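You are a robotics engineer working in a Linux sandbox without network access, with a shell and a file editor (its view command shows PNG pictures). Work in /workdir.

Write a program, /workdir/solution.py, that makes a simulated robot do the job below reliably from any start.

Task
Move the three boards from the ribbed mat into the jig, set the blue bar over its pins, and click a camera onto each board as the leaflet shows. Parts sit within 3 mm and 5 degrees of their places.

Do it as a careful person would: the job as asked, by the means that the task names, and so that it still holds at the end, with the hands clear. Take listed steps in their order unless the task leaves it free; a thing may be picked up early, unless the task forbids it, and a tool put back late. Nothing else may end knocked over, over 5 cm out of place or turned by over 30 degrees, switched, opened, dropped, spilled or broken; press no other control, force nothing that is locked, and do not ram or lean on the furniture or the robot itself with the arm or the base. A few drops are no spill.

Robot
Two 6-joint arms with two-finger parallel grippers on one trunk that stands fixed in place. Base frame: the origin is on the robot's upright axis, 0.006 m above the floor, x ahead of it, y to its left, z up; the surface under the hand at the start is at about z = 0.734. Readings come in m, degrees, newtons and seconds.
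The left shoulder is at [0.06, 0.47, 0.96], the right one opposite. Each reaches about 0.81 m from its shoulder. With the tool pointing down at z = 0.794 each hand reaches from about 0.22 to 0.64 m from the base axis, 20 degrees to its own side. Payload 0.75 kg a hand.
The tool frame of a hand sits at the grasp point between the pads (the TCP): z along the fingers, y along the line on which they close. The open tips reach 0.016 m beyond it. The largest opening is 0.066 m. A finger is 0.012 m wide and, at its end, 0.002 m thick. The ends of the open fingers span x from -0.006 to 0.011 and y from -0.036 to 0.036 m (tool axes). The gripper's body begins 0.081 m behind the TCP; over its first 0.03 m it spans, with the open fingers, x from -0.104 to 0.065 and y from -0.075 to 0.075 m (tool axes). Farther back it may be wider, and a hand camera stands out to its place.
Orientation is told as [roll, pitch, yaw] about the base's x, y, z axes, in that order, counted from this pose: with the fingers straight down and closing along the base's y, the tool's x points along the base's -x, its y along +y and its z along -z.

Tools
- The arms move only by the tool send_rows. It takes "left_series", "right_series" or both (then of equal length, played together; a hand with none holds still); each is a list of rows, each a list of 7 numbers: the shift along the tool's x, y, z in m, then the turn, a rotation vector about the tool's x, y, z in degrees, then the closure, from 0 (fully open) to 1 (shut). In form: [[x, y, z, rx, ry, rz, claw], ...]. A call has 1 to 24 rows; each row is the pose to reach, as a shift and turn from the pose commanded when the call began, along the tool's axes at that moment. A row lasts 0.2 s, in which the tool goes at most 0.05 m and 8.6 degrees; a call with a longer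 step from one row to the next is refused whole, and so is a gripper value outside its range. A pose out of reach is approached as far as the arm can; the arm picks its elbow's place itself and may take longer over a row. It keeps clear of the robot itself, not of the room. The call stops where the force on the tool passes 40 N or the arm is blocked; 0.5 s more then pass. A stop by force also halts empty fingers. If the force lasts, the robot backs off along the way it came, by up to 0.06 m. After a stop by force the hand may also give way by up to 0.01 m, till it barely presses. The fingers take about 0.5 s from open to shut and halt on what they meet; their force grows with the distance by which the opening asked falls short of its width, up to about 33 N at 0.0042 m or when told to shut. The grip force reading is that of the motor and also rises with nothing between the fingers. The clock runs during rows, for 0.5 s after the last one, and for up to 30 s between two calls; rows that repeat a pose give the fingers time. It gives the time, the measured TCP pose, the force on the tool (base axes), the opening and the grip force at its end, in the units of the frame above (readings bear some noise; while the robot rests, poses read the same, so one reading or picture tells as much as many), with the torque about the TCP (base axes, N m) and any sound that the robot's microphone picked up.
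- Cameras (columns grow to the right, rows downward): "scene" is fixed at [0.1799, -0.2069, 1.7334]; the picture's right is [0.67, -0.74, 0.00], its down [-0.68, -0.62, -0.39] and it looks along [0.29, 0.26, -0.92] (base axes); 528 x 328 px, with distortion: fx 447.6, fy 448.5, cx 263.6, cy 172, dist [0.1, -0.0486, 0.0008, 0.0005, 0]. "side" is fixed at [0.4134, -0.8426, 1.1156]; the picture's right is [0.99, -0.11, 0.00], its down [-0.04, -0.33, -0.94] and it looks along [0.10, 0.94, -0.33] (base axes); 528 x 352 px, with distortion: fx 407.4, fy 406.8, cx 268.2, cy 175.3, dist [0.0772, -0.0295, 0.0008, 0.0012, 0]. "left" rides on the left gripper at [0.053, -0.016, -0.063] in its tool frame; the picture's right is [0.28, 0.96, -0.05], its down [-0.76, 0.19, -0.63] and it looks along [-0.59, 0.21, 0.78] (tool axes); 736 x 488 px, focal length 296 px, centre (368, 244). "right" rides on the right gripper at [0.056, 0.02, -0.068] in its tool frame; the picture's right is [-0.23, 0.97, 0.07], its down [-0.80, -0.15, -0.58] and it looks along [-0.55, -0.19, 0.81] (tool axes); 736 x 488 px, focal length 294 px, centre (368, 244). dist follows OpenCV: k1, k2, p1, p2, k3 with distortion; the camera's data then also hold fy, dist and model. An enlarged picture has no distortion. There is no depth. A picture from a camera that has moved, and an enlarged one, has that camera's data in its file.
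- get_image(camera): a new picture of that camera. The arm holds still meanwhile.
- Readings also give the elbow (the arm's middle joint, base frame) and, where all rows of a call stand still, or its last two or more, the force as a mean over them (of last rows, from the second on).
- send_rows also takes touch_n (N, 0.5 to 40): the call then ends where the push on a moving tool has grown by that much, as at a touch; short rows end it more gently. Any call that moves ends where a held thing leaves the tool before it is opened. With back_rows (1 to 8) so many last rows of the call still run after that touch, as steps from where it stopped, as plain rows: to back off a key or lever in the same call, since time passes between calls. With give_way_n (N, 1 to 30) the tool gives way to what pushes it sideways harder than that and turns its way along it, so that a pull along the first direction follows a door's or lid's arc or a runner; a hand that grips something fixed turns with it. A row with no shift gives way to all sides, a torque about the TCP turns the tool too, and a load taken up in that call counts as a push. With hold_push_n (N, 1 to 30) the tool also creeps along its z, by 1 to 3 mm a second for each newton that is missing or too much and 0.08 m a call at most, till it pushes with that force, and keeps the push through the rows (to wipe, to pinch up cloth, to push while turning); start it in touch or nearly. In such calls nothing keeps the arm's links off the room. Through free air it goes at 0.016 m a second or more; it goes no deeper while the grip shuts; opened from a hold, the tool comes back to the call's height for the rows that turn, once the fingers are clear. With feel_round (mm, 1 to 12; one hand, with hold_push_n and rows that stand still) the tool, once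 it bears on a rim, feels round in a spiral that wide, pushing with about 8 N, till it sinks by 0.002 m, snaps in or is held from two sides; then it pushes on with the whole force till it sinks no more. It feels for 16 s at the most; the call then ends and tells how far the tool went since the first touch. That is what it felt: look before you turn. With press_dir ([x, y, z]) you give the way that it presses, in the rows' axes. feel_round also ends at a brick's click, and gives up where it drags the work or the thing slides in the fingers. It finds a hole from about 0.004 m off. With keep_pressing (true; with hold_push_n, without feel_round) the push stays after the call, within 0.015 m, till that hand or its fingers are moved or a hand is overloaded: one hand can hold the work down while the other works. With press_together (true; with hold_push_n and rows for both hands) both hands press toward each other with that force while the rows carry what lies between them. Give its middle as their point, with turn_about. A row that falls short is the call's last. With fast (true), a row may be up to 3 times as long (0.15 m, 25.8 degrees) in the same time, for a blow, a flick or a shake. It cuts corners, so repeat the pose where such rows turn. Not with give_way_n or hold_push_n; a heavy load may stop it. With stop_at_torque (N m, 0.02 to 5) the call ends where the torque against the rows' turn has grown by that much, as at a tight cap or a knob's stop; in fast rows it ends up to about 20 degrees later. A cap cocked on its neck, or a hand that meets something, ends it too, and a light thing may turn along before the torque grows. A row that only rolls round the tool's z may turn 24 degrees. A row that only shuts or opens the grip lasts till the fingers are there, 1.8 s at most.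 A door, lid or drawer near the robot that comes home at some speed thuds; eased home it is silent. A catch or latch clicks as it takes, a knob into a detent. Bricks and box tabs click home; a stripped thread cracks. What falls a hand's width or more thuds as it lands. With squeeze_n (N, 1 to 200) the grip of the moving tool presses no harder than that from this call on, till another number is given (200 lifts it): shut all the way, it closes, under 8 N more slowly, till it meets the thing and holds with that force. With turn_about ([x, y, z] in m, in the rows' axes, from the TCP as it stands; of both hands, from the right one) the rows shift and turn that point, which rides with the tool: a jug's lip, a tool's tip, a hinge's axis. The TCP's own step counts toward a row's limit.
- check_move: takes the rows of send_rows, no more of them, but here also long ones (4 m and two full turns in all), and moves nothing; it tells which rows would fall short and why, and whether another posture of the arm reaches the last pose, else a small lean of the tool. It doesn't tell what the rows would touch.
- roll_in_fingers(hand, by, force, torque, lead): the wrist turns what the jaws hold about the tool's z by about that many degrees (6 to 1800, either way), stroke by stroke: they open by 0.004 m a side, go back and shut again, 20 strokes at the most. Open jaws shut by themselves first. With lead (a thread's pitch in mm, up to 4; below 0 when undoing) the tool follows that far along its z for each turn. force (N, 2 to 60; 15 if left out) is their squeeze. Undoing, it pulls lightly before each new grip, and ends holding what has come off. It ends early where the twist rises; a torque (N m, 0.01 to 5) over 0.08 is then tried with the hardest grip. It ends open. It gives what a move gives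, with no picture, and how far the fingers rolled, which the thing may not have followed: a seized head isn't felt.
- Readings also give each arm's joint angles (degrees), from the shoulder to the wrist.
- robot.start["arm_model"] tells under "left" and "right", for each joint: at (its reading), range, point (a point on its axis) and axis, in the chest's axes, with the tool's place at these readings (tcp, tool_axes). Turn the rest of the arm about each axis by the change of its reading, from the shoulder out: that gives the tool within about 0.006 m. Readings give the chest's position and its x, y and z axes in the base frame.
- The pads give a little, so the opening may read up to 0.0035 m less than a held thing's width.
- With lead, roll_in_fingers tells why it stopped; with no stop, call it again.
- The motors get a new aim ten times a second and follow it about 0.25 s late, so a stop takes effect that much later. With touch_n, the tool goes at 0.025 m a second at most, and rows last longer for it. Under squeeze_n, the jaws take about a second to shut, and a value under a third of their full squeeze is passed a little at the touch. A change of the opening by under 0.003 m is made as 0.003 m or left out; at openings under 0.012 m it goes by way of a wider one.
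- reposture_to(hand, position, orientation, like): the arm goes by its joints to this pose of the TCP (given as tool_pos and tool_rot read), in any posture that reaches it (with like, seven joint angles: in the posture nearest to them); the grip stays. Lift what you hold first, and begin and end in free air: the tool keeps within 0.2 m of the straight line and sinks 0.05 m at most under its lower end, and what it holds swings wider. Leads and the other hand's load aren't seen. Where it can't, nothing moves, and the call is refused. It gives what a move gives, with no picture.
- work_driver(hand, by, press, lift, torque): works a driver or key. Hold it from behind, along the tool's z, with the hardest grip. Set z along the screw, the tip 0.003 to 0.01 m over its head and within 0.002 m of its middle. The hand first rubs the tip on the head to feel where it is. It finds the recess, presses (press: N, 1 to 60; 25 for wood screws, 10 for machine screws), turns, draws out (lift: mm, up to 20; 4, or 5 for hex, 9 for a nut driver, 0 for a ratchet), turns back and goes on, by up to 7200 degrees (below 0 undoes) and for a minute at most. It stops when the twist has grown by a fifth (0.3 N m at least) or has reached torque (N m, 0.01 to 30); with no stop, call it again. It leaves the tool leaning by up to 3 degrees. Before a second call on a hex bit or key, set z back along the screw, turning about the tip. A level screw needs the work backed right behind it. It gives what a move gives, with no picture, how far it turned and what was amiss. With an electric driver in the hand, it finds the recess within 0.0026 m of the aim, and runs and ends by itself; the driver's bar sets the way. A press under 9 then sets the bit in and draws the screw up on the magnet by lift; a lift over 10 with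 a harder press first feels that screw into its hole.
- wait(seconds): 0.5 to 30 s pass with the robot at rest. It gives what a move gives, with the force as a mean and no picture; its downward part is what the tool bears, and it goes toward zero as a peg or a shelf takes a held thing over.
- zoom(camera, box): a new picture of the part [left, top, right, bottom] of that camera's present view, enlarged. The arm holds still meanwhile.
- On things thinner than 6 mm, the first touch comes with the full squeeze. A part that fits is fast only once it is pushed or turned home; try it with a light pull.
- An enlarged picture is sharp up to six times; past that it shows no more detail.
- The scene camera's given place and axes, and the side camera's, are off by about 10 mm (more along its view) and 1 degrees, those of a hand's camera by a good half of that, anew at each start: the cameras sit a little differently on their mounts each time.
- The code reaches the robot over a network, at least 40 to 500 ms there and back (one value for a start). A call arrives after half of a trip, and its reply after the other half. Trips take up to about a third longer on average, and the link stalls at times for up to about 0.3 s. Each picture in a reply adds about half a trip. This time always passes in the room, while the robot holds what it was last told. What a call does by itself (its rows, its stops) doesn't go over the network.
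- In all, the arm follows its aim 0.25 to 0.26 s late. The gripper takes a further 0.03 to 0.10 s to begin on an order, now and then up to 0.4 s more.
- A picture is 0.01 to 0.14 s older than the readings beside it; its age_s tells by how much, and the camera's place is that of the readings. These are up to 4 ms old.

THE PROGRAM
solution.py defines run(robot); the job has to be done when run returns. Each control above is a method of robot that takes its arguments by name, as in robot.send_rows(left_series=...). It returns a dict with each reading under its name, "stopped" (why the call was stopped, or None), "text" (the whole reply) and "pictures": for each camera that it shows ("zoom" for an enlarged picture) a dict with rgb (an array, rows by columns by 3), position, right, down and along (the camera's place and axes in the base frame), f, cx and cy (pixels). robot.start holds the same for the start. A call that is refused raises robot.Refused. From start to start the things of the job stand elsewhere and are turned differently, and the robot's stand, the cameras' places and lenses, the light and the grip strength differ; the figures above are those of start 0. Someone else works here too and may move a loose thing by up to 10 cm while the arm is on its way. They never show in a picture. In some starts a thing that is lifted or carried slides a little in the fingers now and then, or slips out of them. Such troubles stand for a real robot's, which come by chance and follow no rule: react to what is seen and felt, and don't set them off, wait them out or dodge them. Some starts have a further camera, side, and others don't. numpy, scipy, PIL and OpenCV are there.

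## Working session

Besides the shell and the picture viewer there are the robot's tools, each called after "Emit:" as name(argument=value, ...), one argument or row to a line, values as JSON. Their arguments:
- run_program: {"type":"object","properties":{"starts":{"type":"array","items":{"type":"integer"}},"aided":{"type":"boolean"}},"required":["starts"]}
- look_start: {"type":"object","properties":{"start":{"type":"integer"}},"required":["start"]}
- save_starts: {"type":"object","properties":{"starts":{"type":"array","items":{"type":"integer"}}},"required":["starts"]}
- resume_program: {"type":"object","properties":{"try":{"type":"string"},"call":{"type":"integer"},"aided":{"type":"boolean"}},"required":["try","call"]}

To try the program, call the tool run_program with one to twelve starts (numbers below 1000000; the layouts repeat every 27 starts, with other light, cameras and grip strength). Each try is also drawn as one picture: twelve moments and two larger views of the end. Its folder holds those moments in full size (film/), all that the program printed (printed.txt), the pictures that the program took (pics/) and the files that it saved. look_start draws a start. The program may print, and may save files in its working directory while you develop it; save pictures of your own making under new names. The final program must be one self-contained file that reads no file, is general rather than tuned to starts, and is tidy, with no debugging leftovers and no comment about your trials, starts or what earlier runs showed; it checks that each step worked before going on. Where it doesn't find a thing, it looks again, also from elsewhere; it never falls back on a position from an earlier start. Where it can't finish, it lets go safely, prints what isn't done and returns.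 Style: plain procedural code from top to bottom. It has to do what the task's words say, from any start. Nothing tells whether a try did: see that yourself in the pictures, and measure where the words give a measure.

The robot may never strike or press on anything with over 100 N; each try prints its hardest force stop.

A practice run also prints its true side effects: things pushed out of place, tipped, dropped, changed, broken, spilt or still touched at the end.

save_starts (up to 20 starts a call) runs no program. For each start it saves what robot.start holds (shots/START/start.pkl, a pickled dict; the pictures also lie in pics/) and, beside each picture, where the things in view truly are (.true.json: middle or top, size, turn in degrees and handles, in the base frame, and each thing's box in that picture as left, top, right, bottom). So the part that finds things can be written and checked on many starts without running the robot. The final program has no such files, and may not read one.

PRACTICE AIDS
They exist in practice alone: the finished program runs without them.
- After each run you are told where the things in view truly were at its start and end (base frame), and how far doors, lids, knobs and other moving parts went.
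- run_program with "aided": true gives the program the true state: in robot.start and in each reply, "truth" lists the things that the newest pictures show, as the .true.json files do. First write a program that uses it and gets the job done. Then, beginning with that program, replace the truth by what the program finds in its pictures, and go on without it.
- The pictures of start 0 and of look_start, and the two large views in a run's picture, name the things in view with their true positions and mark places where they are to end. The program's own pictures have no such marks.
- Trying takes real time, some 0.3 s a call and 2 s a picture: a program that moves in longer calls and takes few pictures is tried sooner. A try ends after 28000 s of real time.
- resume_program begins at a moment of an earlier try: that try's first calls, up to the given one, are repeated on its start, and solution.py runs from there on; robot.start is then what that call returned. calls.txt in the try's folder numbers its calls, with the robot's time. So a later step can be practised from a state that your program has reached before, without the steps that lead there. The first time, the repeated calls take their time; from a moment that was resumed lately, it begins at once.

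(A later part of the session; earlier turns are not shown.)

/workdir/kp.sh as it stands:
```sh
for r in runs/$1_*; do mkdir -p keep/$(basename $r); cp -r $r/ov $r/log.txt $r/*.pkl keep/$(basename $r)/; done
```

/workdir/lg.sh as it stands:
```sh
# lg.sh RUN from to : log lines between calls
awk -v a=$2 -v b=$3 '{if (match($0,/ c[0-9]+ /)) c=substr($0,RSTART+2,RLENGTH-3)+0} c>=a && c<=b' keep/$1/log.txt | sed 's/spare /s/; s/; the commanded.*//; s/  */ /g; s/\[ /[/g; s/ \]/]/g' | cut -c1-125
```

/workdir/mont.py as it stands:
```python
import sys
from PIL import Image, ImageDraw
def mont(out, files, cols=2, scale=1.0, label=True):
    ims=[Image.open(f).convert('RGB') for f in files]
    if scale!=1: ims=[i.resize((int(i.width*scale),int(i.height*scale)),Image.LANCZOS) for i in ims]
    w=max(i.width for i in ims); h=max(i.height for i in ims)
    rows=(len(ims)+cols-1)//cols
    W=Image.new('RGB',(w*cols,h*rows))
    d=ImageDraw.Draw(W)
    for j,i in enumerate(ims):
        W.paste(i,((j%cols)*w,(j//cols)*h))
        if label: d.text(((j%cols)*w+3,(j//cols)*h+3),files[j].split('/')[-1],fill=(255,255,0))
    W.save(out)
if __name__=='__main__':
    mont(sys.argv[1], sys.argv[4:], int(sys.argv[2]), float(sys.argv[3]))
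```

Emit:
run_program(
  starts=[15,24,0,1,2,4,5,7],
)

```text
start 15: the program ran to its end; ended at 1633 s after 684 calls; force stops 0; side effects: none; picture: runs/039_start15/film.png
truly, at the start (base frame, m): terminal board middle [0.469, 0.46, 0.768], turned 101.0 degrees; terminal board middle [0.478, 0.382, 0.768], turned 101.0 degrees; terminal board middle [0.511, 0.27, 0.768], turned 93.0 degrees; hold-down bar middle [0.341, -0.012, 0.757], turned -106.0 degrees; scanner camera module middle [0.455, -0.2, 0.766], turned 97.0 degrees; scanner camera module middle [0.51, -0.203, 0.766], turned 83.0 degrees; scanner camera module middle [0.505, -0.252, 0.766], turned -98.0 degrees; module rest middle [0.479, -0.226, 0.756], turned -95.0 degrees; third receipt printer middle [0.415, 0.267, 0.773], turned to -12.9 degrees (shut 0.0, open 40.0); second receipt printer middle [0.383, 0.365, 0.773], turned to -12.9 degrees (shut 0.0, open 40.0); first receipt printer middle [0.374, 0.443, 0.773], turned to -12.9 degrees (shut 0.0, open 40.0)
truly, at the end (base frame, m): terminal board middle [0.567, 0.095, 0.772], turned -89.0 degrees; terminal board middle [0.568, 0.002, 0.772], turned -89.0 degrees; terminal board middle [0.57, -0.089, 0.772], turned -89.0 degrees; hold-down bar middle [0.52, 0.002, 0.782], turned -89.0 degrees; scanner camera module middle [0.455, -0.2, 0.766], turned 97.0 degrees; scanner camera module middle [0.608, -0.005, 0.777], turned -85.0 degrees; scanner camera module middle [0.51, -0.204, 0.766], turned 83.0 degrees; ribbed foam mat middle [0.519, 0.379, 0.755], turned -82.0 degrees; module rest middle [0.479, -0.227, 0.756], turned -95.0 degrees
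truly, parts that move: third receipt printer turns from 0 (shut) to 40 (open) degrees: -12.9 at the start, -85 to 0.1 on the way, -0 at the end; second receipt printer turns from 0 (shut) to 40 (open) degrees: -12.9 at the start, -85 to -0 on the way, -0 at the end; first receipt printer turns from 0 (shut) to 40 (open) degrees: -12.9 at the start, -85 to 0.1 on the way, -0 at the end
c348 the camera is not seen on its seat
c377 the hand did not get to its goal
c407 the hand did not get to its goal
c437 the hand did not get to its goal
c471 the hand did not get to its goal
c501 the hand did not get to its goal
c531 the hand did not get to its goal
c561 the hand did not get to its goal
c591 the hand did not get to its goal
c621 the hand did not get to its goal
c651 the hand did not get to its goal
c681 the hand did not get to its goal
c681 Giving up, as no camera could be put in its place
c684 Not done: camera 2, camera 3
real 1235 cpu 98

start 24: the program ran to its end; ended at 1564 s after 831 calls; force stops 0; side effects: none; picture: runs/039_start24/film.png
truly, at the start (base frame, m): terminal board middle [0.527, 0.359, 0.752], turned 95.0 degrees; terminal board middle [0.563, 0.25, 0.752], turned 99.0 degrees; terminal board middle [0.544, 0.154, 0.752], turned -71.0 degrees; hold-down bar middle [0.38, -0.06, 0.741], turned -93.0 degrees; scanner camera module middle [0.461, -0.276, 0.75], turned -137.0 degrees; scanner camera module middle [0.422, -0.308, 0.75], turned -141.0 degrees; scanner camera module middle [0.495, -0.311, 0.75], turned 38.0 degrees; scanner camera module middle [0.456, -0.347, 0.75], turned -153.0 degrees; second receipt printer middle [0.468, 0.236, 0.757], turned to -12.9 degrees (shut 0.0, open 40.0); first receipt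 printer middle [0.431, 0.351, 0.757], turned to -12.9 degrees (shut 0.0, open 40.0); module rest middle [0.459, -0.31, 0.74], turned -138.0 degrees; third receipt printer middle [0.633, 0.184, 0.764], turned to 0.0 degrees (shut 0.0, open 40.0); ribbed foam mat middle [0.584, 0.256, 0.739], turned -86.0 degrees
truly, at the end (base frame, m): terminal board middle [0.315, 0.29, 0.738], turned -2.0 degrees; terminal board middle [0.563, 0.25, 0.752], turned 99.0 degrees; terminal board middle [0.544, 0.154, 0.752], turned -71.0 degrees; hold-down bar middle [0.38, -0.06, 0.741], turned -93.0 degrees; scanner camera module middle [0.461, -0.276, 0.75], turned -137.0 degrees; scanner camera module middle [0.422, -0.308, 0.75], turned -141.0 degrees; scanner camera module middle [0.495, -0.311, 0.75], turned 38.0 degrees; scanner camera module middle [0.456, -0.347, 0.75], turned -153.0 degrees; first receipt printer middle [0.319, 0.384, 0.75], turned to 0.0 degrees (shut 0.0, open 40.0); module rest middle [0.459, -0.31, 0.74], turned -138.0 degrees; second receipt printer middle [0.468, 0.236, 0.757], turned to -12.9 degrees (shut 0.0, open 40.0)
truly, parts that move: second receipt printer turns from 0 (shut) to 40 (open) degrees: -12.9 at the start, -12.9 to -12.8 on the way, -12.9 at the end; first receipt printer turns from 0 (shut) to 40 (open) degrees: -12.9 at the start, -85 to 5.1 on the way, 0 at the end; third receipt printer turns from 0 (shut) to 40 (open) degrees: 0 at the start, 0 to 0 on the way, 0 at the end
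c143 the board does not go home
c244 the board does not go home
c304 the hand did not get to its goal
c438 the board does not go home
c537 the board does not go home
c584 the hand did not get to its goal
c642 the hand did not get to its goal
c743 the board does not go home
c817 the hand did not get to its goal
c817 Giving up, as no board could be put in its place
c831 Not done: board 1, board 2, board 3, the bar, camera 1, camera 2, camera 3
real 1446 cpu 73

start 0: the program ran to its end; ended at 1179 s after 519 calls; force stops 0; side effects: none; picture: runs/039_start0/film.png
truly, at the start (base frame, m): terminal board middle [0.418, 0.369, 0.754], turned 130.0 degrees; terminal board middle [0.481, 0.261, 0.754], turned -63.0 degrees; terminal board middle [0.5, 0.171, 0.754], turned -72.0 degrees; hold-down bar middle [0.375, -0.146, 0.743], turned 93.0 degrees; scanner camera module middle [0.503, -0.333, 0.752], turned -68.0 degrees; scanner camera module middle [0.519, -0.378, 0.752], turned -57.0 degrees; scanner camera module middle [0.551, -0.315, 0.752], turned -69.0 degrees; scanner camera module middle [0.567, -0.36, 0.752], turned 95.0 degrees; first receipt printer middle [0.343, 0.309, 0.759], turned to -12.9 degrees (shut 0.0, open 40.0); module rest middle [0.535, -0.344, 0.742], turned -70.0 degrees; ribbed foam mat middle [0.49, 0.283, 0.741], turned -63.0 degrees; third receipt printer middle [0.59, 0.2, 0.766], turned to 0.0 degrees (shut 0.0, open 40.0); second receipt printer middle [0.566, 0.302, 0.766], turned to 0.0 degrees (shut 0.0, open 40.0)
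truly, at the end (base frame, m): terminal board middle [0.549, -0.003, 0.758], turned -78.0 degrees; terminal board middle [0.589, -0.183, 0.758], turned -77.0 degrees; terminal board middle [0.569, -0.094, 0.758], turned -78.0 degrees; hold-down bar middle [0.522, -0.103, 0.768], turned 103.0 degrees; scanner camera module middle [0.609, -0.092, 0.762], turned -77.0 degrees; scanner camera module middle [0.589, -0.002, 0.762], turned -77.0 degrees; scanner camera module middle [0.551, -0.315, 0.752], turned -69.0 degrees; scanner camera module middle [0.629, -0.182, 0.762], turned -77.0 degrees; module rest middle [0.535, -0.344, 0.742], turned -70.0 degrees; ribbed foam mat middle [0.49, 0.283, 0.741], turned -63.0 degrees; carton of foam pads middle [0.716, 0.436, 0.872], turned -120.0 degrees; carton of dome sheets middle [0.717, 0.44, 0.817], turned -115.0 degrees
truly, parts that move: first receipt printer turns from 0 (shut) to 40 (open) degrees: -12.9 at the start, -85 to 1.2 on the way, -0 at the end; third receipt printer turns from 0 (shut) to 40 (open) degrees: 0 at the start, -85 to 4.1 on the way, -0 at the end; second receipt printer turns from 0 (shut) to 40 (open) degrees: 0 at the start, -85 to 1.5 on the way, -0 at the end
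c222 the right row 16 (right hand): the held thing left the tool
c466 the right row 14 (right hand): the held thing left the tool
c519 Done.
real 998 cpu 103

start 1: the program ran to its end; ended at 1338 s after 581 calls; force stops 0; side effects: none; picture: runs/039_start1/film.png
truly, at the start (base frame, m): terminal board middle [0.411, 0.338, 0.768], turned -77.0 degrees; terminal board middle [0.417, 0.236, 0.768], turned 95.0 degrees; terminal board middle [0.432, 0.141, 0.768], turned -83.0 degrees; hold-down bar middle [0.378, -0.149, 0.757], turned -116.0 degrees; scanner camera module middle [0.562, -0.287, 0.766], turned 123.0 degrees; scanner camera module middle [0.595, -0.331, 0.766], turned -43.0 degrees; scanner camera module middle [0.611, -0.255, 0.766], turned -57.0 degrees; scanner camera module middle [0.636, -0.299, 0.766], turned -58.0 degrees; second receipt printer middle [0.321, 0.228, 0.773], turned to -12.9 degrees (shut 0.0, open 40.0); third receipt printer middle [0.526, 0.152, 0.781], turned to 0.0 degrees (shut 0.0, open 40.0); ribbed foam mat middle [0.46, 0.254, 0.756], turned -79.0 degrees; first receipt printer middle [0.503, 0.358, 0.781], turned to -0.0 degrees (shut 0.0, open 40.0)
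truly, at the end (base frame, m): terminal board middle [0.557, -0.053, 0.772], turned -85.0 degrees; terminal board middle [0.566, -0.145, 0.772], turned -85.0 degrees; terminal board middle [0.549, 0.039, 0.772], turned -85.0 degrees; hold-down bar middle [0.509, -0.057, 0.782], turned -85.0 degrees; scanner camera module middle [0.589, 0.035, 0.776], turned -85.0 degrees; scanner camera module middle [0.597, -0.057, 0.776], turned -84.0 degrees; scanner camera module middle [0.611, -0.255, 0.766], turned -57.0 degrees; scanner camera module middle [0.606, -0.148, 0.776], turned -85.0 degrees; ribbed foam mat middle [0.461, 0.254, 0.756], turned -79.0 degrees; module rest middle [0.6, -0.292, 0.756], turned -56.0 degrees
truly, parts that move: second receipt printer turns from 0 (shut) to 40 (open) degrees: -12.9 at the start, -85 to 1.8 on the way, -0 at the end; third receipt printer turns from 0 (shut) to 40 (open) degrees: 0 at the start, -85 to 0 on the way, -0 at the end; first receipt printer turns from 0 (shut) to 40 (open) degrees: -0 at the start, -85 to 2.4 on the way, -0 at the end
c369 the camera did not snap in
c438 the jig was not seen where it was expected
c443 the jig was not seen where it was expected
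c471 the jig was not seen where it was expected
c503 the jig was not seen where it was expected
c581 Done.
real 1137 cpu 104

start 2: the program ran to its end; ended at 699 s after 357 calls; force stops 0; side effects: none; picture: runs/039_start2/film.png
truly, at the start (base frame, m): terminal board middle [0.563, 0.262, 0.758], turned -89.0 degrees; terminal board middle [0.557, 0.159, 0.758], turned 68.0 degrees; terminal board middle [0.534, 0.057, 0.758], turned 75.0 degrees; hold-down bar middle [0.368, 0.008, 0.747], turned 93.0 degrees; scanner camera module middle [0.372, -0.349, 0.756], turned 103.0 degrees; scanner camera module middle [0.376, -0.397, 0.756], turned 76.0 degrees; scanner camera module middle [0.424, -0.35, 0.756], turned -87.0 degrees; scanner camera module middle [0.425, -0.398, 0.756], turned -89.0 degrees; third receipt printer middle [0.441, 0.083, 0.763], turned to -12.8 degrees (shut 0.0, open 40.0); second receipt printer middle [0.468, 0.196, 0.763], turned to -12.9 degrees (shut 0.0, open 40.0); ribbed foam mat middle [0.575, 0.158, 0.745], turned -107.0 degrees; module rest middle [0.399, -0.373, 0.746], turned -88.0 degrees; first receipt printer middle [0.658, 0.263, 0.77], turned to 0.0 degrees (shut 0.0, open 40.0)
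truly, at the end (base frame, m): terminal board middle [0.243, 0.019, 0.744], turned -153.0 degrees; terminal board middle [0.557, 0.159, 0.758], turned 68.0 degrees; terminal board middle [0.534, 0.057, 0.758], turned 75.0 degrees; hold-down bar middle [0.368, 0.008, 0.747], turned 93.0 degrees; scanner camera module middle [0.372, -0.349, 0.756], turned 103.0 degrees; scanner camera module middle [0.376, -0.397, 0.756], turned 76.0 degrees; scanner camera module middle [0.424, -0.35, 0.756], turned -87.0 degrees; scanner camera module middle [0.425, -0.398, 0.756], turned -89.0 degrees; module rest middle [0.399, -0.373, 0.746], turned -88.0 degrees; second receipt printer middle [0.468, 0.196, 0.763], turned to -12.9 degrees (shut 0.0, open 40.0)
truly, parts that move: third receipt printer turns from 0 (shut) to 40 (open) degrees: -12.8 at the start, -12.8 to -12.8 on the way, -12.8 at the end; second receipt printer turns from 0 (shut) to 40 (open) degrees: -12.9 at the start, -12.9 to -12.9 on the way, -12.9 at the end; first receipt printer turns from 0 (shut) to 40 (open) degrees: 0 at the start, -85 to 1.6 on the way, -0 at the end
c53 the board was not seen where it was expected
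c81 the hand did not get to its goal
c111 the hand did not get to its goal
c141 the hand did not get to its goal
c173 the hand did not get to its goal
c203 the hand did not get to its goal
c235 the hand did not get to its goal
c265 the hand did not get to its goal
c295 the hand did not get to its goal
c325 the hand did not get to its goal
c355 the hand did not get to its goal
c355 Giving up, as no board could be put in its place
c357 Not done: board 1, board 2, board 3, the bar, camera 1, camera 2, camera 3
real 480 cpu 28

start 4: the program ran to its end; ended at 788 s after 358 calls; force stops 0; side effects: none; picture: runs/039_start4/film.png
truly, at the start (base frame, m): terminal board middle [0.461, 0.45, 0.763], turned 119.0 degrees; terminal board middle [0.493, 0.359, 0.763], turned 114.0 degrees; terminal board middle [0.524, 0.255, 0.763], turned -44.0 degrees; hold-down bar middle [0.333, 0.098, 0.752], turned -89.0 degrees; scanner camera module middle [0.544, -0.205, 0.761], turned 42.0 degrees; scanner camera module middle [0.53, -0.25, 0.761], turned -111.0 degrees; scanner camera module middle [0.596, -0.218, 0.761], turned -117.0 degrees; scanner camera module middle [0.578, -0.261, 0.761], turned 63.0 degrees; second receipt printer middle [0.405, 0.322, 0.768], turned to -12.9 degrees (shut 0.0, open 40.0); first receipt printer middle [0.376, 0.405, 0.768], turned to -12.9 degrees (shut 0.0, open 40.0); ribbed foam mat middle [0.525, 0.366, 0.75], turned -78.0 degrees; third receipt printer middle [0.589, 0.323, 0.775], turned to 0.0 degrees (shut 0.0, open 40.0); module rest middle [0.563, -0.233, 0.751], turned -108.0 degrees
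truly, at the end (base frame, m): terminal board middle [0.546, 0.015, 0.767], turned -84.0 degrees; terminal board middle [0.358, -0.307, 0.749], turned -164.0 degrees; terminal board middle [0.536, 0.107, 0.767], turned -84.0 degrees; hold-down bar middle [0.333, 0.098, 0.752], turned -89.0 degrees; scanner camera module middle [0.544, -0.205, 0.761], turned 42.0 degrees; scanner camera module middle [0.53, -0.25, 0.761], turned -111.0 degrees; scanner camera module middle [0.596, -0.218, 0.761], turned -117.0 degrees; scanner camera module middle [0.578, -0.261, 0.761], turned 63.0 degrees; second receipt printer middle [0.388, -0.396, 0.761], turned to -0.0 degrees (shut 0.0, open 40.0); ribbed foam mat middle [0.525, 0.366, 0.75], turned -78.0 degrees; module rest middle [0.563, -0.233, 0.751], turned -108.0 degrees
truly, parts that move: second receipt printer turns from 0 (shut) to 40 (open) degrees: -12.9 at the start, -85 to 8.5 on the way, -0 at the end; first receipt printer turns from 0 (shut) to 40 (open) degrees: -12.9 at the start, -85 to 0.1 on the way, -0 at the end; third receipt printer turns from 0 (shut) to 40 (open) degrees: 0 at the start, -85 to 0 on the way, -0 at the end
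c99 the jig was not seen where it was expected
c104 the jig was not seen where it was expected
c136 the jig was not seen where it was expected
c141 the jig was not seen where it was expected
c146 the jig was not seen where it was expected
c251 the jig was not seen where it was expected
c256 the jig was not seen where it was expected
c261 the jig was not seen where it was expected
c294 the jig was not seen where it was expected
c299 the jig was not seen where it was expected
c304 the jig was not seen where it was expected
c335 the jig was not seen where it was expected
c340 the jig was not seen where it was expected
c345 the jig was not seen where it was expected
c345 Giving up, as no board could be put in its place
c358 Not done: board 3, the bar, camera 1, camera 2, camera 3
real 710 cpu 52

start 5: the program ran to its end; ended at 975 s after 470 calls; force stops 0; side effects: none; picture: runs/039_start5/film.png
truly, at the start (base frame, m): terminal board middle [0.403, 0.427, 0.755], turned 129.0 degrees; terminal board middle [0.457, 0.343, 0.755], turned 120.0 degrees; terminal board middle [0.516, 0.266, 0.755], turned 123.0 degrees; hold-down bar middle [0.399, -0.064, 0.744], turned -86.0 degrees; scanner camera module middle [0.483, -0.265, 0.753], turned -54.0 degrees; scanner camera module middle [0.512, -0.303, 0.753], turned 140.0 degrees; scanner camera module middle [0.516, -0.231, 0.753], turned 145.0 degrees; scanner camera module middle [0.551, -0.267, 0.753], turned 124.0 degrees; third receipt printer middle [0.436, 0.215, 0.764], turned to -6.1 degrees (shut 0.0, open 40.0); second receipt printer middle [0.373, 0.295, 0.76], turned to -12.9 degrees (shut 0.0, open 40.0); first receipt printer middle [0.328, 0.367, 0.76], turned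 to -12.9 degrees (shut 0.0, open 40.0); ribbed foam mat middle [0.481, 0.38, 0.742], turned -49.0 degrees; module rest middle [0.516, -0.268, 0.743], turned -47.0 degrees
truly, at the end (base frame, m): terminal board middle [0.517, 0.118, 0.759], turned -85.0 degrees; terminal board middle [0.525, 0.026, 0.759], turned -85.0 degrees; terminal board middle [0.534, -0.066, 0.759], turned -85.0 degrees; hold-down bar middle [0.478, 0.022, 0.769], turned -85.0 degrees; scanner camera module middle [0.566, 0.022, 0.763], turned -86.0 degrees; scanner camera module middle [0.574, -0.07, 0.763], turned -85.0 degrees; scanner camera module middle [0.558, 0.114, 0.763], turned -85.0 degrees; scanner camera module middle [0.551, -0.267, 0.753], turned 124.0 degrees; ribbed foam mat middle [0.482, 0.38, 0.742], turned -49.0 degrees; module rest middle [0.516, -0.268, 0.743], turned -47.0 degrees
truly, parts that move: third receipt printer turns from 0 (shut) to 40 (open) degrees: -6.1 at the start, -85 to 1.4 on the way, 0 at the end; second receipt printer turns from 0 (shut) to 40 (open) degrees: -12.9 at the start, -85 to 0.1 on the way, -0 at the end; first receipt printer turns from 0 (shut) to 40 (open) degrees: -12.9 at the start, -85 to -0 on the way, -0 at the end
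c470 Done.
real 879 cpu 109

start 7: the program ran to its end; ended at 1029 s after 503 calls; force stops 0; side effects: none; picture: runs/039_start7/film.png
truly, at the start (base frame, m): terminal board middle [0.425, 0.294, 0.756], turned 75.0 degrees; terminal board middle [0.429, 0.2, 0.756], turned 91.0 degrees; terminal board middle [0.425, 0.1, 0.756], turned 95.0 degrees; hold-down bar middle [0.389, -0.327, 0.745], turned -84.0 degrees; scanner camera module middle [0.518, -0.379, 0.754], turned -87.0 degrees; scanner camera module middle [0.522, -0.427, 0.754], turned -111.0 degrees; scanner camera module middle [0.567, -0.376, 0.754], turned 91.0 degrees; scanner camera module middle [0.571, -0.424, 0.754], turned 85.0 degrees; third receipt printer middle [0.33, 0.092, 0.761], turned to -12.9 degrees (shut 0.0, open 40.0); second receipt printer middle [0.333, 0.2, 0.761], turned to -12.9 degrees (shut 0.0, open 40.0); ribbed foam mat middle [0.46, 0.187, 0.744], turned -99.0 degrees; first receipt printer middle [0.333, 0.32, 0.761], turned to -12.9 degrees (shut 0.0, open 40.0); module rest middle [0.545, -0.4, 0.744], turned -89.0 degrees
truly, at the end (base frame, m): terminal board middle [0.523, -0.235, 0.76], turned -94.0 degrees; terminal board middle [0.529, -0.143, 0.76], turned -94.0 degrees; terminal board middle [0.536, -0.051, 0.76], turned -94.0 degrees; hold-down bar middle [0.482, -0.139, 0.77], turned -94.0 degrees; scanner camera module middle [0.568, -0.153, 0.764], turned -94.0 degrees; scanner camera module middle [0.575, -0.061, 0.764], turned -93.0 degrees; scanner camera module middle [0.562, -0.245, 0.764], turned -94.0 degrees; scanner camera module middle [0.571, -0.424, 0.754], turned 85.0 degrees; module rest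 middle [0.545, -0.4, 0.744], turned -89.0 degrees; ribbed foam mat middle [0.461, 0.187, 0.744], turned -99.0 degrees
truly, parts that move: third receipt printer turns from 0 (shut) to 40 (open) degrees: -12.9 at the start, -85 to 0.2 on the way, -0 at the end; second receipt printer turns from 0 (shut) to 40 (open) degrees: -12.9 at the start, -85 to 0.2 on the way, -0 at the end; first receipt printer turns from 0 (shut) to 40 (open) degrees: -12.9 at the start, -85 to 3.1 on the way, -0 at the end
c298 the hand did not get to its goal
c299 the right row 7 (right hand): the arm was blocked
c300 the right row 11 (right hand): the arm was blocked
c503 Done.
real 914 cpu 88
```

```bash
cd /workdir && sh kp.sh 039; grep "jig\|^plan" keep/039_start4/log.txt | sed 's/  */ /g' | cut -c1-110 | head -22; echo; sh lg.sh 039_start2 20 70 | grep -v check_hold
```

```text
 #3 c13 jig discover r15 q0.84 d[ 4. -2.2 9.9] [ -4.1 -2.7 178.9]
plan board [510.9 231.2 758.9] cost 1.0 left lean 15 flip 
plan board [472.4 333.4 749.3] cost 3.3 left lean 10 flip 
plan board [448.8 423.3 754.1] cost 1.6 left lean 15 flip 
 #17 c50 jig bring_over r32 q0.76 d[-7.9 11.2 -9.7] [-0.6 1.2 -0.2]
 #19 c53 jig bring_over r8 q0.72 d[ 7.3 10.2 3.2] [-0.2 -0.2 1.1]
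 #21 c56 jig bring_over r8 q0.57 d[3.4 0.8 2.9] [ 0.5 -0.4 0.5]
 #23 c59 jig set_in r2 q0.50 d[0.4 1.3 0.3] [-0.5 0. -0.7]
 #25 c67 jig set_in r2 q0.64 d[ 0.8 -0.1 -0. ] [ 0.5 -0.3 0.7]
 #27 c72 jig press_home r3 q0.67 d[ 0.5 1. -0.3] [-0. 0. 0.1]
 #29 c78 jig on_seat r16 q0.64 d[-2.9 -3.8 0.1] [-0.1 0.4 -0.3]
plan board [472.4 333.4 749.3] cost 11.8 left lean 35 flip 
plan board [448.8 423.3 754.1] cost 8.5 left lean 35 flip 
 #37 c99 jig bring_over r32 q0.27 d[ -3.9 -8.2 -13.9] [ 0.6 -0.2 -7.5]
Trying again, as the jig was not seen where it was expected
plan board [551.8 26.7 900.6] cost 13.6 left lean 35 flip 
 #39 c104 jig bring_over r42 q0.27 d[ -3.9 -8.8 -14. ] [ 0.7 0. -7.5]
Trying again, as the jig was not seen where it was expected
plan board [553.6 29.4 902.3] cost 18.3 left lean 35 flip ('spot', [270.0, 300.0, 749.0], 90)
plan board [271. 295.6 742.8] cost 8.9 left lean 35 flip 
 #47 c136 jig bring_over r32 q0.18 d[ -2.9 -6.5 -11.9] [-0.1 -0.6 -7.3]
Trying again, as the jig was not seen where it was expected

 #7 c22 module rest discover r10 q1.00 d[0.8 0.8 -1.9] [0.1 -0.3 -0.]
== state 22 board cpu 5
plan board [567.1 159.8 762.8] cost 9.1 left lean -5 flip ('spot', [290.0, -50.0, 745.0], 90)
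plan board [573.9 262.4 764.9] cost 7.8 left lean 5 normal ('spot', [290.0, -50.0, 745.0], -90)
plan board [543.2 58.1 760.3] cost 10.0 left lean -15 normal ('spot', [290.0, -75.0, 745.0], 90)
 #8 c25 board approach r32 q0.97 d[-7.3 -1.2 -5.6] [0.3 0.2 -0.5]
 #9 c27 board approach r8 q0.95 d[-0.9 -1.5 0.] [-0. -0.1 -0.2]
 #10 c29 board approach r4 q0.91 d[-1.1 -0.9 0.4] [-0.2 0.2 -0.]
 nudge c30 [0.6 -1.5 -3.7] miss [-0.8 0.4 -0.4] s[42.9] F[-2.5, 1.0, 0.9] w66.0
 #11 c31 board approach r2 q0.92 d[-0.2 0. -0.3] [0. -0. -0.]
 nudge c32 [0.9 -0.2 -8.9] miss [-0.6 0.2 0.4] s[41.] F[-2.5, 0.9, 2.0] w66.0
 #12 c33 board grasp r3 q0.91 d[-0.2 -0.1 0.] [0.3 -0.2 -0.]
 nudge c41 [0. 0. -5.] miss [-0.8 1.2 -0.9] s[28.7] F[-1.9, 4.5, 0.1] w60.0
 nudge c42 [0.8 -1.2 -5.] miss [1.2 -2.3 2.4] s[28.] F[0.0, 0.3, 0.9] w60.0
 nudge c43 [-1.2 2.3 -5.] miss [0. -0.2 0.3] s[26.6] F[-1.5, 4.6, 2.2] w60.0
 nudge c44 [-0. 0.2 -5.] miss [0. -0.3 4.8] s[26.5] F[-2.2, 6.2, 5.5] w60.0
 out c47 moved [1. -1.2 31.7] w66.0
plan board [290.1 -48.8 745.9] cost 2.3 right lean 20 flip 
 #14 c51 board approach r32 q0.83 d[-8. 2.5 -3.8] [0.8 -1. 1.6]
 #15 c53 board approach r8 q0.07 d[3. 5.2 -0.3] [0.2 -0.4 0.7]
Trying again, as the board was not seen where it was expected
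 #16 c58 board discover r7.5 q0.92 d[-0.4 0.2 -1.1] [-0.3 0.7 0.2]
plan board [245.9 19.7 742.] cost 18.2 right lean -15 normal ('spot', [290.0, -100.0, 745.0], -90)
 #17 c61 board approach r32 q0.85 d[1. -0.8 -0.5] [0.2 0.2 0.]
 #18 c63 board approach r8 q0.88 d[0.2 -0.9 0.1] [0.1 0.2 -0.]
 #19 c65 board approach r4 q0.91 d[0.1 -0.3 -0.1] [-0. 0. -0.]
 nudge c66 [-0.4 0.2 -6.8] miss [0.8 -0.8 -0.4] s[49.] F[-0.9, -1.4, 0.6] w66.0
 #20 c67 board approach r2 q0.92 d[0.1 0.2 0.3] [0.1 0.1 -0.]
 nudge c68 [-0.4 0.8 -8.3] miss [0.4 -1. 1.8] s[47.5] F[-1.4, -3.3, 2.3] w65.9
 nudge c69 [-0.4 1. -1.8] miss [0.7 -0.1 1.6] s[47.3] F[0.0, -4.8, 4.7] w65.8
 nudge c70 [-0.7 0.1 -1.6] miss [0.7 -0.1 1.6] s[47.3] F[-2.8, -5.4, 6.1] w65.8
```

```bash
cd /workdir && python mont.py v/a.png 3 0.7 keep/039_start4/ov/{3,17,23,37}.jpg keep/039_start2/ov/20.jpg $(ls runs/039_start2/film/*.png | sed -n 3p); sh lg.sh 039_start2 78 112 | grep -v check_hold | cut -c1-100 | sed -n '1,4p;12,15p'; ls runs/039_start2/film
```

```text
 nudge c78 [-1.2 -0.7 -2.] miss [1.3 0.7 2.] s[46.7] F[-2.3, -7.6, 10.5] w65.0
 nudge c79 [-1.3 -0.7 -2.] miss [1.4 0.6 2.2] s[46.6] F[-2.9, -9.7, 12.1] w64.9
 nudge c80 [-1.4 -0.6 -2.2] miss [1.4 0.6 2.2] s[46.6] F[-3.2, -10.0, 12.9] w64.9
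 nudge c81 [-1.4 -0.6 -2.2] miss [1.8 0.6 2.7] s[46.4] F[-2.8, -9.6, 14.1] w65.0
 #25 c97 board approach r2 q0.91 d[0.2 -0. -0.1] [0. -0.1 -0.]
 nudge c98 [-0.6 -1.1 -8.6] miss [1.2 2.3 2.6] s[47.3] F[-0.2, 0.4, 0.3] w66.0
 nudge c99 [-1.2 -2.3 -2.6] miss [0.6 2.1 1.5] s[47.] F[0.2, -1.0, 1.8] w66.0
 nudge c100 [-0.6 -2.1 -1.5] miss [0.5 1.7 1.6] s[46.8] F[-0.9, -2.1, 3.9] w66.0
00_0s.png
01_23s.png
02_63s.png
03_87s.png
04_118s.png
05_169s.png
06_220s.png
07_309s.png
08_383s.png
09_473s.png
10_653s.png
11_699s.png
```

View /workdir/v/a.png

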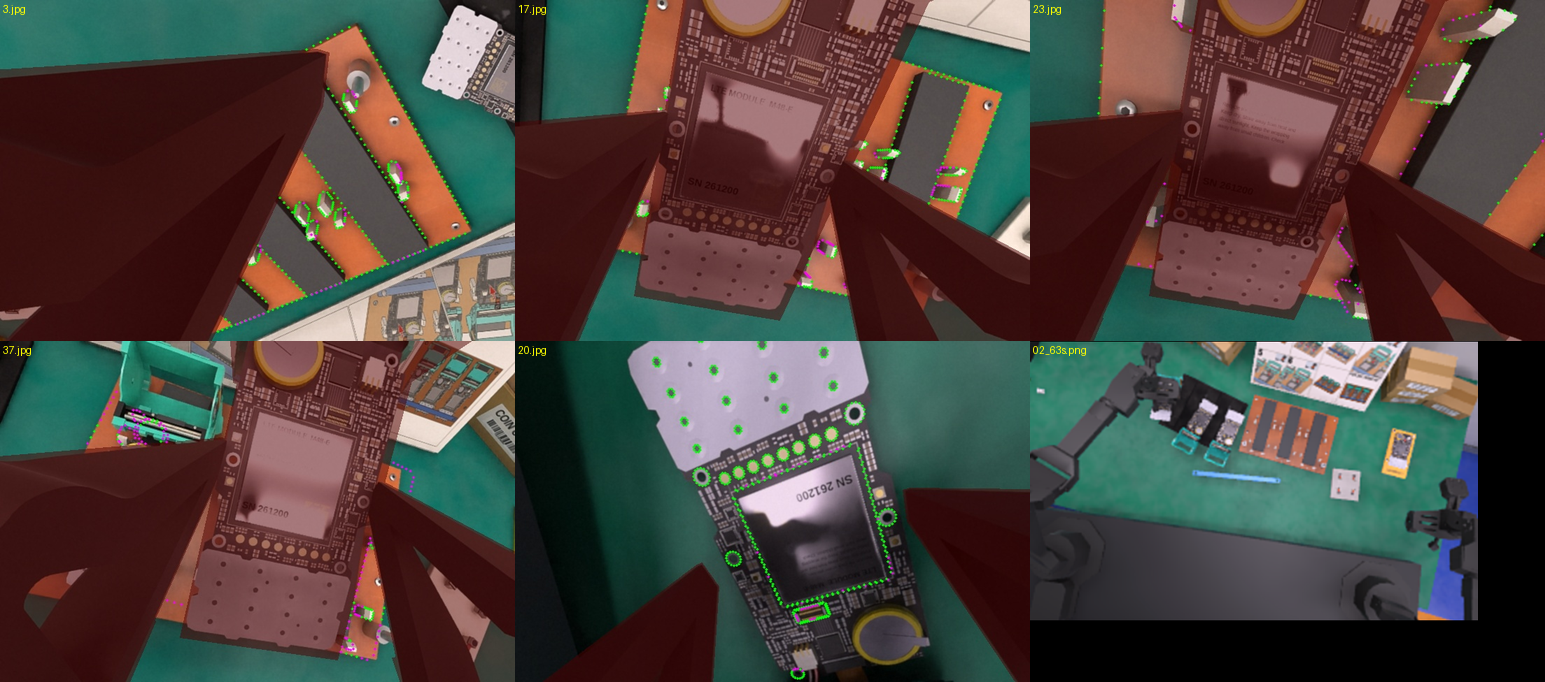

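```bash
cd /workdir && sh lg.sh 039_start15 322 350 | grep -v "check_hold" | cut -c1-100; echo; sh lg.sh 039_start1 340 369 | grep -v "check_hold\|approach" | cut -c1-100; echo; sh lg.sh 039_start24 66 100 | grep -v "check_hold" | cut -c1-100
```

```text
 nudge c322 [1.4 -0.1 1.4] miss [-0.2 -1.1 -0.9] s[28.9] F[-1.2, -1.0, 1.0] w17.2
 #125 c323 camera grasp r3 q0.89 d[-0.3 0.6 -0.1] [0.2 -0.2 0.]
== state 325 set_in cpu 77
 #128 c329 jig bring_over r32 q0.72 d[2.7 -5.1 -3.8] [-0.4 -2.4 0.2]
bring_over camera [-5.7 -5.6 64.2] [12.1 -2.7 -0.7]
 #130 c332 jig bring_over r8 q0.77 d[-0.7 2. 0.2] [-0. -0. 0.]
bring_over camera [-1.6 -9.7 25.7] [12. -4.9 -0.]
 #132 c335 jig bring_over r8 q0.72 d[0.2 0.9 0.1] [-0. -0.2 -0.]
bring_over camera [-1.1 -5.3 12.5] [12. -4.7 0.]
 nudge c336 [1.1 4.7 -5.8] miss [0.5 -0. 0.8] s[3.3] F[-0.2, -0.6, 2.0] w7.3
 #134 c338 jig set_in r2 q0.72 d[0.2 0.1 0.2] [0.1 -0. 0.]
set_in camera [0.4 -0.4 7.6] [13.9 -5.6 -0.3]
 nudge c339 [-0.3 0.2 -8.1] miss [-0.1 1.5 3.8] s[1.9] F[-3.8, -3.7, 4.1] w7.3
 press c340 2 moved [0.1 0. -0.3] F[-1.0, -1.5, 4.6] q[80.1 29.8] w7.3
 #136 c342 jig press_home r3 q0.69 d[-0.2 0.3 0.2] [-0. 0.1 0.1]
press_home camera [0.2 1.1 3.] [13.3 -5.5 0.1]
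 out c345 moved [0.8 -0.7 29.4] w17.2
 #137 c347 camera on_seat r16 q1.00 d[-0.5 -1.7 1.1] [0.2 0.3 4.2]
 #138 c348 jig on_seat r16 q0.71 d[0.1 -2.2 0.2] [0.1 -0.3 -0.5]
check camera [-0.5 0.7 0.8] [0. 0.6 4.7]
Trying again, as the camera is not seen on its seat

 #128 c341 camera on_seat r16 q1.00 d[-0.1 -1.5 0.7] [-0.3 -0.1 -3.6]
 #129 c342 jig on_seat r16 q0.71 d[-2.4 -0.2 -0.4] [-0.3 0.3 -0.1]
check camera [2. -1.3 1.7] [0.1 -0.4 -3.5]
 nudge c350 [0.4 -0.4 -7.2] miss [-1.1 0.6 -2.4] s[21.2] F[-4.1, 4.1, 1.5] w17.3
 nudge c353 [0.5 -0.5 -2.1] miss [-0.7 0.8 -2.7] s[20.1] F[-4.2, 3.3, 1.1] w0.0
 nudge c355 [0.7 -0.8 2.7] miss [1.1 0.1 0.5] s[20.2] F[0.1, 0.2, -1.5] w0.0
 nudge c357 [-1.1 -0.1 -0.5] miss [0.3 -1.5 0.8] s[20.3] F[-0.6, 1.0, 1.2] w0.0
 nudge c358 [-0.3 1.5 -0.8] miss [0.6 -1.3 1.] s[20.2] F[0.7, -0.3, 0.7] w0.0
 nudge c359 [-0.6 1.3 -1.] miss [0.4 -0.8 0.2] s[20.1] F[-2.3, 3.2, 1.4] w0.0
 nudge c360 [-0.7 0.8 -6.2] miss [1.5 -1.3 3.4] s[19.4] F[0.3, 1.4, 1.5] w0.0
 press c361 5 moved [-0.6 3.2 -2.6] F[-0.9, 1.1, 6.1] q[71.4 43.] w0.0
 press c362 10 moved [-0.2 5.3 -5.] F[0.8, -1.2, 11.6] q[71.7 43.1] w0.0
 press c363 15 moved [-0.4 0.5 0.3] F[2.2, -2.3, 15.4] q[71.7 42.9] w0.0
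 press c364 20 moved [-1.2 0.3 0.] F[5.0, -4.8, 18.5] q[71.8 42.9] w0.0
 press c365 26 moved [-0.8 0.5 0.3] F[9.1, -7.5, 22.1] q[71.7 42.9] w0.0
 press c366 32 moved [-0.5 0.4 0.3] F[12.2, -9.8, 23.6] q[71.7 42.8] w0.0
Trying again, as the camera did not snap in

 #22 c68 jig bring_over r8 q0.68 d[5.3 4.3 1.6] [-0.3 -0.2 0.3]
bring_over board [22.6 -3. 43.9] [-2.7 -14.8 -0.1]
 #24 c71 jig bring_over r8 q0.69 d[1. -1.2 3.6] [-0.2 -0.4 0.3]
bring_over board [-1.1 3. 20.1] [-2.7 0.3 -0.1]
 nudge c72 [0.7 -4.4 -7.8] miss [-0.4 -0.9 -1.8] s[9.6] F[0.4, -0.9, 0.6] w60.1
 #26 c74 jig set_in r2 q0.69 d[0.6 0.9 -0.3] [-0. -0. 0.1]
set_in board [-1.5 -2.4 10.4] [-4.1 0.5 -0.4]
 nudge c75 [0.9 1.8 -3.6] miss [-0.1 0.6 0.5] s[8.7] F[-3.2, 5.0, 2.1] w60.1
 #28 c77 jig set_in r2 q0.70 d[0.2 0. 0.1] [-0.1 0. 0.]
set_in board [-0.5 0.1 7.5] [-3.5 0.2 -0.1]
 nudge c78 [0.2 -0.6 -8.] miss [2.1 -1.5 8.2] s[8.3] F[-1.4, 2.3, 4.8] w60.1
 press c79 7 moved [0. 1. -0.9] F[3.2, -3.4, 6.1] q[76.8 33.4] w60.1
 rattle c80 2.0 moved [0.3 2.6 -1.4]
 #30 c82 jig press_home r3 q0.71 d[0.2 -0. -0.5] [0.1 0. -0.]
press_home board [2.1 1.5 5.9] [-3. -0.9 -0.5]
 press c83 7 moved [-0.1 -0. -0.1] F[2.8, -3.7, 7.7] q[77. 33.4] w60.1
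 rattle c84 4.0 moved [-0.6 -0.1 -0.6]
 #32 c86 jig press_home r3 q0.69 d[0.2 0.1 -0.4] [0. 0. -0.]
press_home board [1.4 1.5 5.7] [-1.6 0.7 -1.4]
 nudge c88 [-2.9 0.5 2.8] miss [0.6 -0.4 0.2] s[8.2] F[2.1, -3.1, -2.6] w60.1
 #34 c90 jig set_in r2 q0.66 d[-0.5 -0.5 0.8] [-0. -0. 0.]
set_in board [0.6 -0.8 11.5] [-3.3 1.2 0.]
 nudge c92 [-1.1 -0.1 -4.4] miss [-0.1 -0.9 1.4] s[8.3] F[-3.7, 5.1, 2.6] w60.1
 nudge c93 [0.1 0.9 -1.4] miss [0.6 -0. 0.8] s[7.7] F[-3.7, 4.4, 1.4] w60.1
 #36 c95 jig set_in r2 q0.71 d[0.1 0.4 -0.2] [-0. -0. -0.]
set_in board [0.1 -1.1 8.2] [-3.6 1.4 0.3]
 nudge c96 [-0.5 0.4 -8.5] miss [2.3 -1.2 8.3] s[7.1] F[-3.0, 4.3, 6.2] w60.1
 press c97 8 moved [0.3 0.3 -1.2] F[2.8, -3.5, 11.0] q[77.8 31.5] w60.1
 rattle c98 2.4 moved [-0.3 2.6 -1.3]
 #38 c100 jig press_home r3 q0.71 d[0.1 -0.2 -0.4] [-0. 0.1 -0.2]
press_home board [1.9 1.1 6.] [-2.1 0.2 -0.6]
```

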